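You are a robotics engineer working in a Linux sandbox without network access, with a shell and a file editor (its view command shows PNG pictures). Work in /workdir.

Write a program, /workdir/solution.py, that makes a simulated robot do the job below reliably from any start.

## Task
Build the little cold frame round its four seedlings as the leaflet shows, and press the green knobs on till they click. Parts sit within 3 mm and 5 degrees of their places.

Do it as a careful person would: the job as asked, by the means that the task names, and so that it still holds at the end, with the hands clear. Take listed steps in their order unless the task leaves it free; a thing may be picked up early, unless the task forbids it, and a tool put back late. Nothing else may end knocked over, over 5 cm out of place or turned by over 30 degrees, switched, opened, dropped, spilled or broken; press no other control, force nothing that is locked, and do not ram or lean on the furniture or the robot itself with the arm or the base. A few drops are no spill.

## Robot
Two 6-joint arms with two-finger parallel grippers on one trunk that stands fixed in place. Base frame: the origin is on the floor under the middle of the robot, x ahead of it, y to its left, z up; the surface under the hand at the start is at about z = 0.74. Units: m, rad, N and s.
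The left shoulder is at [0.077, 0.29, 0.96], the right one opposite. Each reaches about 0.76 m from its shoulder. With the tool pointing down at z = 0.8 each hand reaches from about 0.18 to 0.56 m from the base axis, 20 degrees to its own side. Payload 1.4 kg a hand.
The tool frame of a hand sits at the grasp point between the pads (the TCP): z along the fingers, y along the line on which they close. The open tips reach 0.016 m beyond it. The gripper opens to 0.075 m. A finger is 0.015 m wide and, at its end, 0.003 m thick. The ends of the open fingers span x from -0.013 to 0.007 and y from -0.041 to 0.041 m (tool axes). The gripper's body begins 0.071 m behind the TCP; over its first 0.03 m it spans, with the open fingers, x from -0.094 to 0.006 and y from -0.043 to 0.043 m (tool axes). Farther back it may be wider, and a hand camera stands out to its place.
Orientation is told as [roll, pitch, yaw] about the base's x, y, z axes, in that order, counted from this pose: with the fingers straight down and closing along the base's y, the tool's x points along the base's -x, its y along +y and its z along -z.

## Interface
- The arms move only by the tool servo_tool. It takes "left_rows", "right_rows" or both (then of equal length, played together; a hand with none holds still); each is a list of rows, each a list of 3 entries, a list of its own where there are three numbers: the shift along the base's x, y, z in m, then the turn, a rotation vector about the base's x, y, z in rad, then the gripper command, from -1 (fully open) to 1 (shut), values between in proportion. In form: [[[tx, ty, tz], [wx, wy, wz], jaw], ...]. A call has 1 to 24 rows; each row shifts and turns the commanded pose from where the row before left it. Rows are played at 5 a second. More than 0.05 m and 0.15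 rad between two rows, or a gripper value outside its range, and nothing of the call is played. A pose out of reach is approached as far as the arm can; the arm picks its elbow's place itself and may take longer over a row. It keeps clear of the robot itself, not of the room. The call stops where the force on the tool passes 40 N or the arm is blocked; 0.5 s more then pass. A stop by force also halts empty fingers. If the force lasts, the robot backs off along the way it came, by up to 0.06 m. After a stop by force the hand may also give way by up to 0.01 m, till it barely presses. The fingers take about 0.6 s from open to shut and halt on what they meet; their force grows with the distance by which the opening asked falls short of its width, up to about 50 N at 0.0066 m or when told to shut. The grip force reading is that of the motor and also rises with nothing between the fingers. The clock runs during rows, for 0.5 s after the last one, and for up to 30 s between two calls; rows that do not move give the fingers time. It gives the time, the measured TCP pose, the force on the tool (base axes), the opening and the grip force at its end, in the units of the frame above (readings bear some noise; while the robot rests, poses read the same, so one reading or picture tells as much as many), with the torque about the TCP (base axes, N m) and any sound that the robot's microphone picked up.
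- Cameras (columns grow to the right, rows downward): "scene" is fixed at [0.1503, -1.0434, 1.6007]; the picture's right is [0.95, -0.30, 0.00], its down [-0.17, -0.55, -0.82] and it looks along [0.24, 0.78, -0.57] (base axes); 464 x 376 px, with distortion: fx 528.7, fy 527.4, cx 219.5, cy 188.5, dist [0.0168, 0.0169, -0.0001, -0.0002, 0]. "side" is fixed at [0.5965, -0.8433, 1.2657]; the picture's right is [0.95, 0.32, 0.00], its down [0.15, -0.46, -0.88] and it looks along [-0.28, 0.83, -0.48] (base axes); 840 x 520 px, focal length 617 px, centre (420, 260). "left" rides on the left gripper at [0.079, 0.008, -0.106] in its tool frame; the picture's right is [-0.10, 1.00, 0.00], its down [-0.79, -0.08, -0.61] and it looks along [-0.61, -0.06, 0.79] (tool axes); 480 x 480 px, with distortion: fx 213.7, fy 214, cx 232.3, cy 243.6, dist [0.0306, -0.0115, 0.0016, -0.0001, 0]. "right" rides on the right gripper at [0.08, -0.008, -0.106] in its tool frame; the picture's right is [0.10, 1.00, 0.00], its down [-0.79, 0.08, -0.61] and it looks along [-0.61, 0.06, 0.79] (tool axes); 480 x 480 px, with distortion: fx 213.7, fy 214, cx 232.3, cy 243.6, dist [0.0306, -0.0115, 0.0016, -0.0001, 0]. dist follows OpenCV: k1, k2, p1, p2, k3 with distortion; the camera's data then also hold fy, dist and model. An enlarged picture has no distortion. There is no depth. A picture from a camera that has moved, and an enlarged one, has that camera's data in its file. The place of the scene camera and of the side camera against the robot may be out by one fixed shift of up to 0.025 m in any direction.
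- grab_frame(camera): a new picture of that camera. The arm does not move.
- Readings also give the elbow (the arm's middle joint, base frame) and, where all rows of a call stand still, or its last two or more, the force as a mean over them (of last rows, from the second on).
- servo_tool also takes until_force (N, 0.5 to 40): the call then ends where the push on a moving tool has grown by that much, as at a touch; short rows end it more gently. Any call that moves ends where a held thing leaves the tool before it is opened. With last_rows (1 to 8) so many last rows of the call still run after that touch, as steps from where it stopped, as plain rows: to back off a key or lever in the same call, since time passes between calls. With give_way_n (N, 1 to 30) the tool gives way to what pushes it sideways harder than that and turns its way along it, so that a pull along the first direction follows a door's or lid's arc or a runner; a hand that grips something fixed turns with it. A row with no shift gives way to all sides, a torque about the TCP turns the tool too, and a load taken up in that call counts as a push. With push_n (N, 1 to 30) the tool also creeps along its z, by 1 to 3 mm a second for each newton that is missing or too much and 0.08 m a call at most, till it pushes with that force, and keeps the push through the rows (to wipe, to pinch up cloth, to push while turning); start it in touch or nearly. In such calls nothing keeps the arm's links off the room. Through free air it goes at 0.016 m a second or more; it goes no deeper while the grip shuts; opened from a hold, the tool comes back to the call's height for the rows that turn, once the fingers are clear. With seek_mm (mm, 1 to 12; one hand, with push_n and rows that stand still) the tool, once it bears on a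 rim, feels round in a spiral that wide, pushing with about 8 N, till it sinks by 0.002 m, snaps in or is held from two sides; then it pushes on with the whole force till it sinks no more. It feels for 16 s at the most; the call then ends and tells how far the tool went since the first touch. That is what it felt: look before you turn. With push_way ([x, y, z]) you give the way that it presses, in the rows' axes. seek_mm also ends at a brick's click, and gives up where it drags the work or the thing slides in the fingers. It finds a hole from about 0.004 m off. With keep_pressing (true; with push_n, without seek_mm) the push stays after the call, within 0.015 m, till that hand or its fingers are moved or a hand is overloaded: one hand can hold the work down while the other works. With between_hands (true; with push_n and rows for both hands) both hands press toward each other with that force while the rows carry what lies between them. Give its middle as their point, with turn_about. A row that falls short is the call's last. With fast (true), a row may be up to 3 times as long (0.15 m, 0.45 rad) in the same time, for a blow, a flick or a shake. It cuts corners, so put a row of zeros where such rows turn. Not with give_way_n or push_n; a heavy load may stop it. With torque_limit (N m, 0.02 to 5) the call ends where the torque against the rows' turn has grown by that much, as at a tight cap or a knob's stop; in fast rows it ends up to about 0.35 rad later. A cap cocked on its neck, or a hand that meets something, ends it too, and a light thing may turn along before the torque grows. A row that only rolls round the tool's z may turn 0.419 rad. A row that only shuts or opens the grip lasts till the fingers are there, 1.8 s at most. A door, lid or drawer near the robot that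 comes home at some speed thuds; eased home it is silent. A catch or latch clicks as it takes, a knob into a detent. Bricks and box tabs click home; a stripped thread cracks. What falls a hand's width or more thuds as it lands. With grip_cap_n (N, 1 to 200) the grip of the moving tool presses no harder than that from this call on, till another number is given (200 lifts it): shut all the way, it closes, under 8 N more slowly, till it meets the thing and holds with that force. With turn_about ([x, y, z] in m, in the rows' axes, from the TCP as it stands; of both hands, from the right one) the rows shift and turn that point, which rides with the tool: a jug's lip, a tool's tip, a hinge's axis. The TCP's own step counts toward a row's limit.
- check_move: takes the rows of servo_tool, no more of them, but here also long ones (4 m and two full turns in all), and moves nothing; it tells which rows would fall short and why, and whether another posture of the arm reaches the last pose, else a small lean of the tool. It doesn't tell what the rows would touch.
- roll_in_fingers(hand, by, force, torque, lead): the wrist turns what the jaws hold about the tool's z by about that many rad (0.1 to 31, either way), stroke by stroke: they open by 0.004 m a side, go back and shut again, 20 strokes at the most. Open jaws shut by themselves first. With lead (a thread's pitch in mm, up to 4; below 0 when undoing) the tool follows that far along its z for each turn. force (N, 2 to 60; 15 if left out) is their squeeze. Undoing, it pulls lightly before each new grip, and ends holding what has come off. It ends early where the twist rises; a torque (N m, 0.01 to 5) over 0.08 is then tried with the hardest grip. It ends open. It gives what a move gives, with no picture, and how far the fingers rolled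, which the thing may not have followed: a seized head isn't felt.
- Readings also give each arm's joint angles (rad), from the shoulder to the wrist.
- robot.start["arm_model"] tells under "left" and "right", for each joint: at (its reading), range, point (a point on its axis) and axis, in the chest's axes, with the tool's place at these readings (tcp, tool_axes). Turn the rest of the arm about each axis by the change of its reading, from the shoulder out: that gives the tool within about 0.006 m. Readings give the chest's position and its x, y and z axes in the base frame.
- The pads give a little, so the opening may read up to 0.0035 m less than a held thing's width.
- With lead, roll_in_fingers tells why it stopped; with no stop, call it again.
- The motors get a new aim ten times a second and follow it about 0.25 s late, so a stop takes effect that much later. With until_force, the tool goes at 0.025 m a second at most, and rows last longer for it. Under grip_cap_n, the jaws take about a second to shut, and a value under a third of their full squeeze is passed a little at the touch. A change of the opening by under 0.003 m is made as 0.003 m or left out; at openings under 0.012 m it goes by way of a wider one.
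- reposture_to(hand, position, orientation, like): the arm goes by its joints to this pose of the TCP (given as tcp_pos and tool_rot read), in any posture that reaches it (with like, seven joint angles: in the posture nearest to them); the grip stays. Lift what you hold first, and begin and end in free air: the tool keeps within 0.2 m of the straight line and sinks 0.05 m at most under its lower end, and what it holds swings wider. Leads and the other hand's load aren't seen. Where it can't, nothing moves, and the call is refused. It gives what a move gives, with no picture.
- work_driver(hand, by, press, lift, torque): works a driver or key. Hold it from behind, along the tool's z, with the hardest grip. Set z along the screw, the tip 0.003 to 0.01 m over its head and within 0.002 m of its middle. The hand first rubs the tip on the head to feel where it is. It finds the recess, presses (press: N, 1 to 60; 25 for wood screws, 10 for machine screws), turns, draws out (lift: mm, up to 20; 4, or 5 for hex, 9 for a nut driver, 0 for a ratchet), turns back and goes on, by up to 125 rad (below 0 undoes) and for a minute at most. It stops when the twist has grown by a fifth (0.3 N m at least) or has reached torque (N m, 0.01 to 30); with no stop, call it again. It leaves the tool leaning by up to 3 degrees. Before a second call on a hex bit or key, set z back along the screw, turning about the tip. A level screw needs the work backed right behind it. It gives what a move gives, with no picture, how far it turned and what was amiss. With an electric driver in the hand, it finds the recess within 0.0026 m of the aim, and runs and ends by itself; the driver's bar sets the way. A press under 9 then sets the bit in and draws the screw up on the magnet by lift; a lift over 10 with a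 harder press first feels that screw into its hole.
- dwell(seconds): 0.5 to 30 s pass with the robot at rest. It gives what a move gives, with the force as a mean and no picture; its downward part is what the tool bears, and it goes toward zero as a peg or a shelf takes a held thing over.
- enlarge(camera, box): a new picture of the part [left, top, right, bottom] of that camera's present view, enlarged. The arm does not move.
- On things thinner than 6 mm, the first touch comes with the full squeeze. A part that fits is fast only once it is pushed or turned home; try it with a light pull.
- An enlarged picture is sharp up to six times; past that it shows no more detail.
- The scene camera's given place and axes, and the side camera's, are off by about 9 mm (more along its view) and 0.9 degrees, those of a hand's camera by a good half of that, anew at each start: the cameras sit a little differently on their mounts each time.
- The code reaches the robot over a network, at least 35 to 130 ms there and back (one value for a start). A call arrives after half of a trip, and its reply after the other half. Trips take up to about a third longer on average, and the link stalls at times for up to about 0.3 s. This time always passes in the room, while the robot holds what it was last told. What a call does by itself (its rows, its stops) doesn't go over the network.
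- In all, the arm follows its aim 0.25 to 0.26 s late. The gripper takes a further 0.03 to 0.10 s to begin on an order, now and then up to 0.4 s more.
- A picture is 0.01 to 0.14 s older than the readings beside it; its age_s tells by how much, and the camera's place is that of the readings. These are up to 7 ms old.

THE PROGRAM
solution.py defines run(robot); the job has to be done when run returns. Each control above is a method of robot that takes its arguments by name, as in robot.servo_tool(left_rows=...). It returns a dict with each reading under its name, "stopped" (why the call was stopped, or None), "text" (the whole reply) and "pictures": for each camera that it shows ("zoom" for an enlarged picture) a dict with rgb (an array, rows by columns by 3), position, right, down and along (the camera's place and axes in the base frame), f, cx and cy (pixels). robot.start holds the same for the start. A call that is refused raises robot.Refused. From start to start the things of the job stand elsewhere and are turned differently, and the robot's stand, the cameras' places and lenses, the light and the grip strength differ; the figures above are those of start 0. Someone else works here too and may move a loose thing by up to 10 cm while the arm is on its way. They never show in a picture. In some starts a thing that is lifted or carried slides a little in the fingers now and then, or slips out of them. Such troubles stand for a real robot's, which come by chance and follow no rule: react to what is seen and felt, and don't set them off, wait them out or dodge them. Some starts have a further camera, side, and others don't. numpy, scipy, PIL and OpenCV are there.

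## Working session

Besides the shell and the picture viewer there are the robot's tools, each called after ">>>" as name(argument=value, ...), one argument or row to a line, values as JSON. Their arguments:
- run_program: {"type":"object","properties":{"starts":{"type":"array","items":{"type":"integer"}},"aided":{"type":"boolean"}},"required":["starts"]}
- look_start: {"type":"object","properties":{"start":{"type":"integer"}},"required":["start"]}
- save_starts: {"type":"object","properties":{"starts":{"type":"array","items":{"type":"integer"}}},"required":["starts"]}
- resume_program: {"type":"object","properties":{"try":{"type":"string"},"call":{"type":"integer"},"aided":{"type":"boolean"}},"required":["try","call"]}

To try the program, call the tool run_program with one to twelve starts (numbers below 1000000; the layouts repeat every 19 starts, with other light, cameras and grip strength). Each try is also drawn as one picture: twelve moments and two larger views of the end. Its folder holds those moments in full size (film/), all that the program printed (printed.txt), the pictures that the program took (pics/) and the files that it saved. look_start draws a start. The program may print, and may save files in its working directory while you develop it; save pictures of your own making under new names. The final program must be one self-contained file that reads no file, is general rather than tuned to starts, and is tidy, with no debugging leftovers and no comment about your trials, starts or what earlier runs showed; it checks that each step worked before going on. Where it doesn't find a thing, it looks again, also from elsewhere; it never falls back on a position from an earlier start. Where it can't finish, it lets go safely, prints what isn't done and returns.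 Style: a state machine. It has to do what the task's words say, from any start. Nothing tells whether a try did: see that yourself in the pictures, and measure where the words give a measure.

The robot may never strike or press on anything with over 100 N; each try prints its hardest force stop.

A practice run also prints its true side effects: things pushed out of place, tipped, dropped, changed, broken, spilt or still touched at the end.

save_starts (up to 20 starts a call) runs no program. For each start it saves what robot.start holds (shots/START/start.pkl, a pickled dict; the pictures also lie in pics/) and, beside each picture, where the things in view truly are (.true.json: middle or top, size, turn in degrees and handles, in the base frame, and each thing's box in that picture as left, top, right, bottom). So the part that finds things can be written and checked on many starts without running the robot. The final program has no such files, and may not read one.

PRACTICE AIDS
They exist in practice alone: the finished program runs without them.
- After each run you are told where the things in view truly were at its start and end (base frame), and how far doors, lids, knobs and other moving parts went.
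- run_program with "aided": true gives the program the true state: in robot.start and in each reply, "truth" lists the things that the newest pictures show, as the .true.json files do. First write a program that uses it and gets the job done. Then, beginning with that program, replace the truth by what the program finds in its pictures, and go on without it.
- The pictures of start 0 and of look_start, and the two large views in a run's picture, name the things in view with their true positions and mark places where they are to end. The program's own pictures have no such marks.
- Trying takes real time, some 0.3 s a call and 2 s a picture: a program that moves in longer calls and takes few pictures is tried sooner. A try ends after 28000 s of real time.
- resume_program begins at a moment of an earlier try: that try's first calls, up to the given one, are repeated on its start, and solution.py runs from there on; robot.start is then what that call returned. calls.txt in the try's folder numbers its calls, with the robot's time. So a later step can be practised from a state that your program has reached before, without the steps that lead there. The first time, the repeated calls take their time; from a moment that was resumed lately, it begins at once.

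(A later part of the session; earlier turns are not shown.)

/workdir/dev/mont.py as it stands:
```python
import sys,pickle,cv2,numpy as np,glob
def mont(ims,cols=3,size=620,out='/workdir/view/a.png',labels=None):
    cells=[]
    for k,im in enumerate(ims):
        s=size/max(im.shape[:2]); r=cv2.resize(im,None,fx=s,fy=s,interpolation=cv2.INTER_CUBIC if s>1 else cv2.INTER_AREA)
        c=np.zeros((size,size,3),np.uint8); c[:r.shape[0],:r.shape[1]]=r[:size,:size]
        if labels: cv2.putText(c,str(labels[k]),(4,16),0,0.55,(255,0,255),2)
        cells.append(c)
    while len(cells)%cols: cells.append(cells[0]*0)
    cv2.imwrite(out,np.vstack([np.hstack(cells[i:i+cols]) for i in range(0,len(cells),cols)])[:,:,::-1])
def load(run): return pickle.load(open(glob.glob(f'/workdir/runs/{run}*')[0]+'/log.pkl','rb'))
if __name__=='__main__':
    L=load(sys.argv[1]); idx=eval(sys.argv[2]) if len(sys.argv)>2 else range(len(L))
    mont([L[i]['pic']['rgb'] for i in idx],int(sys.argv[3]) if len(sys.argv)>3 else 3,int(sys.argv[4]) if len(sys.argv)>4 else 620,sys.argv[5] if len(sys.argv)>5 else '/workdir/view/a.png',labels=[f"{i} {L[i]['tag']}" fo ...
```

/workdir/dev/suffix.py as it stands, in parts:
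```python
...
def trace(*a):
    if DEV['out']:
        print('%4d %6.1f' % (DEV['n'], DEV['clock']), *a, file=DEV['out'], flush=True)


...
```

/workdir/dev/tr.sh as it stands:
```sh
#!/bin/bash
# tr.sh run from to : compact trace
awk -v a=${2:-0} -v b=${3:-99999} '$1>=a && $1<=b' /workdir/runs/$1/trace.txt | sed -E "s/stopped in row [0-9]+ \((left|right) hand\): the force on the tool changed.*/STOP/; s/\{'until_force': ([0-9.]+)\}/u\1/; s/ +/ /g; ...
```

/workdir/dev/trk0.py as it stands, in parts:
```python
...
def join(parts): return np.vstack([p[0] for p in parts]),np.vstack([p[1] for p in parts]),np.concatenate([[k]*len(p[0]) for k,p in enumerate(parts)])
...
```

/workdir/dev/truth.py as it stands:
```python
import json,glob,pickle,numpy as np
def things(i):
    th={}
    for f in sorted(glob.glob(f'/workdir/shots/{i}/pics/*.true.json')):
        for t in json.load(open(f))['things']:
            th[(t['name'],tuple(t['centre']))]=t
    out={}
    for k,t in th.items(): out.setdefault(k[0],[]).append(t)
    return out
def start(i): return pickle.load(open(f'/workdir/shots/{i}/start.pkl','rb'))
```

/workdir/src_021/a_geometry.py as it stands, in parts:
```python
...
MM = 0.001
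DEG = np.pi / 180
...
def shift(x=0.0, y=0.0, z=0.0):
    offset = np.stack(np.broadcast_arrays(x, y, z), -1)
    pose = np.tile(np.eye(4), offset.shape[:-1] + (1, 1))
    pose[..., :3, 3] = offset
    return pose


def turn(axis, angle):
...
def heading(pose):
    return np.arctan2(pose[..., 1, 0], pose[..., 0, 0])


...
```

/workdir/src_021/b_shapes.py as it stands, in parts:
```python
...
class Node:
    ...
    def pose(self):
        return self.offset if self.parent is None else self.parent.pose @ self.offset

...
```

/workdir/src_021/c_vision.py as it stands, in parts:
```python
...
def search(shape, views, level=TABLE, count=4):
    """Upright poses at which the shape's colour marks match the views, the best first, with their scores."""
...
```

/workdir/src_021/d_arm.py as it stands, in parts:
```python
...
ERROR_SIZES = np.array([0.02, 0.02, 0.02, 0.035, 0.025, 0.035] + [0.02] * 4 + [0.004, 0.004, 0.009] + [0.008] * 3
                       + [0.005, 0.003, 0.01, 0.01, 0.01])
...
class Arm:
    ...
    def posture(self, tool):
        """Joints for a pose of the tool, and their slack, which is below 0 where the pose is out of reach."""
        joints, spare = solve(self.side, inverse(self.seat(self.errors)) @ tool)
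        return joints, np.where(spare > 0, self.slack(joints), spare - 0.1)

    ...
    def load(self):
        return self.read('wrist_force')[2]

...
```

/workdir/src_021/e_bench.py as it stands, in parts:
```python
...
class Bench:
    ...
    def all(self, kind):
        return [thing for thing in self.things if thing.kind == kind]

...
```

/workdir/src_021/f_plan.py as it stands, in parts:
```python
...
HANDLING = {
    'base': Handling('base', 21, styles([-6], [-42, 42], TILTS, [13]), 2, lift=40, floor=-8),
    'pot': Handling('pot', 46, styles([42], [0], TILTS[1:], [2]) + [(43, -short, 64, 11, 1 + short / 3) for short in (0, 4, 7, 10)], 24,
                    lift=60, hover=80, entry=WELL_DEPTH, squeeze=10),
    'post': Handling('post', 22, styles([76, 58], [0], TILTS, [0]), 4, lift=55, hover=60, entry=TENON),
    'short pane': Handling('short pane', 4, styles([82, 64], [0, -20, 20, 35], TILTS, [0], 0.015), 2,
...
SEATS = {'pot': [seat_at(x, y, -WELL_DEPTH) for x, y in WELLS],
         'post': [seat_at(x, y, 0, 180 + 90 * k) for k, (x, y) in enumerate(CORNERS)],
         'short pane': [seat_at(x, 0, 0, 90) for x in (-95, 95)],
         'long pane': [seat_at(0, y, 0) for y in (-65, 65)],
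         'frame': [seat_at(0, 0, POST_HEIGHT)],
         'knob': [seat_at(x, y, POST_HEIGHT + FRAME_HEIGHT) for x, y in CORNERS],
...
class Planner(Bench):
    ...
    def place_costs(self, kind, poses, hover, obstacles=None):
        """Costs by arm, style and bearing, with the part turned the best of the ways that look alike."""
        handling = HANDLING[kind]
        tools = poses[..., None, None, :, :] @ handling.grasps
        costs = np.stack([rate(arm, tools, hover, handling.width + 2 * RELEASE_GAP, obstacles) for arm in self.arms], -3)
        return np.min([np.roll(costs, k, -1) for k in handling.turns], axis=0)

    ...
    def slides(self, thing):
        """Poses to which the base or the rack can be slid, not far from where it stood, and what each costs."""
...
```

```bash
cd /workdir/dev; export OMP_NUM_THREADS=1 OPENBLAS_NUM_THREADS=1; ls; cat ../runs/021_start19/printed.txt | tail -5; (timeout 550 python a3.py 021_start16 021_start17 021_start18 021_start19 021_start20 021_start21 021_start22 021_start23 021_start24 021_start25 > /tmp/a.txt 2>&1 &); timeout 550 python a3.py 021_start26 021_start27 017_start9 017_start10 017_start11 017_start12 017_start13 017_start14 017_start15 > /tmp/b.txt 2>&1; sleep 20; cat /tmp/a.txt /tmp/b.txt
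```

```text
__pycache__
a1.py
a2.py
a3.py
build.py
cal.pkl
cv.py
e1.py
e2.py
e3.py
ed.py
exp_stiff.py
fv.py
h1.py
k1.py
k2.py
k3.py
kin.py
m1.py
m2.py
m3.py
m4.py
m5.py
m6.py
m_base.py
m_cal.py
m_col.py
m_err.py
m_err2.py
m_fing.py
m_fr.py
m_leaf.py
m_post.py
m_pot.py
m_rest.py
m_tip.py
mont.py
p1.py
p2.py
p3.py
p4.py
p5.py
p6.py
p7.py
p8.py
p9.py
pfit.py
probe.py
probe2.py
s1.py
s2.py
src_ctx2
suffix.py
t_base.py
t_plan.py
tr.sh
trk0.py
truth.py
util.py
world.py
x_fine.py
x_rep.py
x_survey.py
466 choose trouble: no grasp gets a pot to its place
501 choose trouble: no grasp gets a pot to its place
536 choose trouble: no grasp gets a pot to its place
Stopped, since no grasp gets a pot to its place. Not done: 1 x pot, 4 x post, 2 x short pane, 2 x long pane, 1 x frame, 4 x knob, 2 x lid.
done {'pot': 3, 'post': 0, 'short pane': 0, 'long pane': 0, 'frame': 0, 'knob': 0, 'lid': 0} real 759 cpu 57
start16 |pot r30 r20 r20 r20 |post r50 r40 r10 r20 |shor l40 l20 |long l30 l10 |fram l0 |knob l20 l40 r20 FAIL 9s
start17 |pot [base -43 0 25] [base -6 -0 3] CLEARl20 CLEARl0 CLEARl20 r30 r20 r20 l50 |post r30:1.0/2.4 RELAYr40 l40 r50 r30 |shor [pane -15 0 25] l50:1.0/2.9 l20 |long l30 l30 |fram l20 |knob r40 l20 l20 r20 |lid r30 r40 25s
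start18 |pot l40 l30 r30 r50 |post r50 RELAYr20 l10 l40 r30 |shor [pane 0 -0 -25] l20 l20 |long l30 l20 |fram l20 |knob r50 l0 l30 l30 |lid l20 r40 7s
start19 |pot r20 r20 r30 r50 |post l30 r30 r30 r10 |shor [pane -30 -0 -25] l30 l20 |long l30 l20 |fram l20 |knob l20 l20 r20 r50 |lid l20 r20 8s
start20 |pot CLEARl30 l40 r30 r40 r50 |post r50 l40 RELAYr20 l20 RELAYr30 l40 |shor [pane 0 0 -9] l20 l20 |long l40:1.4/2.3 l20 |fram l20 |knob l20 l20 l20 FAIL 13s
start21 |pot CLEARl0 r20 r20 r20 r40 |post r30 r10 r20 r20 |shor l20 l20 |long l20 l10 |fram l0:2.3/0.3 |knob l40 l20 l20 FAIL 11s
start22 |pot l20 l20 l30 r40 |post r30 l40 l30 l30 |shor [pane -0 0 -25] l20 l20 |long l10:0.5/2.1 l30 |fram l20 |knob l20 l20 l0 l20 |lid l20 l20 8s
Traceback (most recent call last):
  File "/workdir/dev/a3.py", line 14, in <module>
    m=b.plan_slide(kind)
  File "/workdir/src/f_plan.py", line 262, in plan_slide
    rack, = self.all('pane rack')
    ^^^^^
ValueError: not enough values to unpack (expected 1, got 0)
start26 |pot l0 r20 r20 r40 |post r40 r10 r20 r10 |shor l20 l20 |long l20 l10 |fram l0 |knob l10 l30 r30 l20 |lid r20 r20 7s
start27 |pot r30 r40 l20 r30 |post r50 RELAYr20 l10 l40 r20 |shor [pane -0 0 -17] l20 l20 |long l40:0.3/2.2 l30 |fram l20 |knob l20 l20 l0 FAIL 9s
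start9 |pot CLEARl0 r30 r30 r60 l40 |post r50 RELAYr20 l10 l50 r30 |shor [pane 0 0 -17] l20 l20 |long l40 l10 |fram l20 |knob l30 l20 l20 r20 |lid l30 l20 11s
start10 |pot [base -8 -13 9] CLEARl0 r40 l30 r30 r30 |post r50 l50 r30 r50 |shor [pane -15 0 -25] l20 l20 |long l40 l20 |fram l20 |knob l20 l20 l20 l40 |lid l20 l20 13s
start11 |pot r30 r20 l20 r50 |post l40 r40 r30 r20 |shor [pane -0 0 -17] l30 l20 |long l30 l20 |fram l20 |knob l20 r40 l20 l30 |lid l20 r30 9s
start12 |pot [base -15 -0 9] CLEARl0 r20 r30 r20 r40 |post l40 r20 r20 r30 |shor [pane -15 0 -25] l40 l20 |long l30 l20 |fram l20 |knob l30 r40 l0 r40 |lid r30 r20 16s
start13 |pot [base -37 -22 0] CLEARl0 r30 l40 r20 l30 |post RELAYr40 r20 RELAYr50 r40 r60 r40 |shor [pane -37 -22 25] [pane -5 -3 3] l30 l20 |long l40 l20 |fram l20 |knob r30 l0 r20 l20 |lid l20 r20 12s
start14 |pot l40 r30 r50 l30 |post r50 l40 l30 r30 |shor [pane 0 0 -17] l20 l20 |long l30 l30 |fram l20 |knob l20 l0 l0 r20 |lid l20 l20 9s
start15 |pot CLEARl0 r30 r30 l30 r64:2.0/1.1 |post r50 l50 r40 r20 |shor [pane -15 0 -25] l20 l20 |long l30 l20 |fram l20 |knob l20 l20 l20 l0 |lid l20 l20 12s
```

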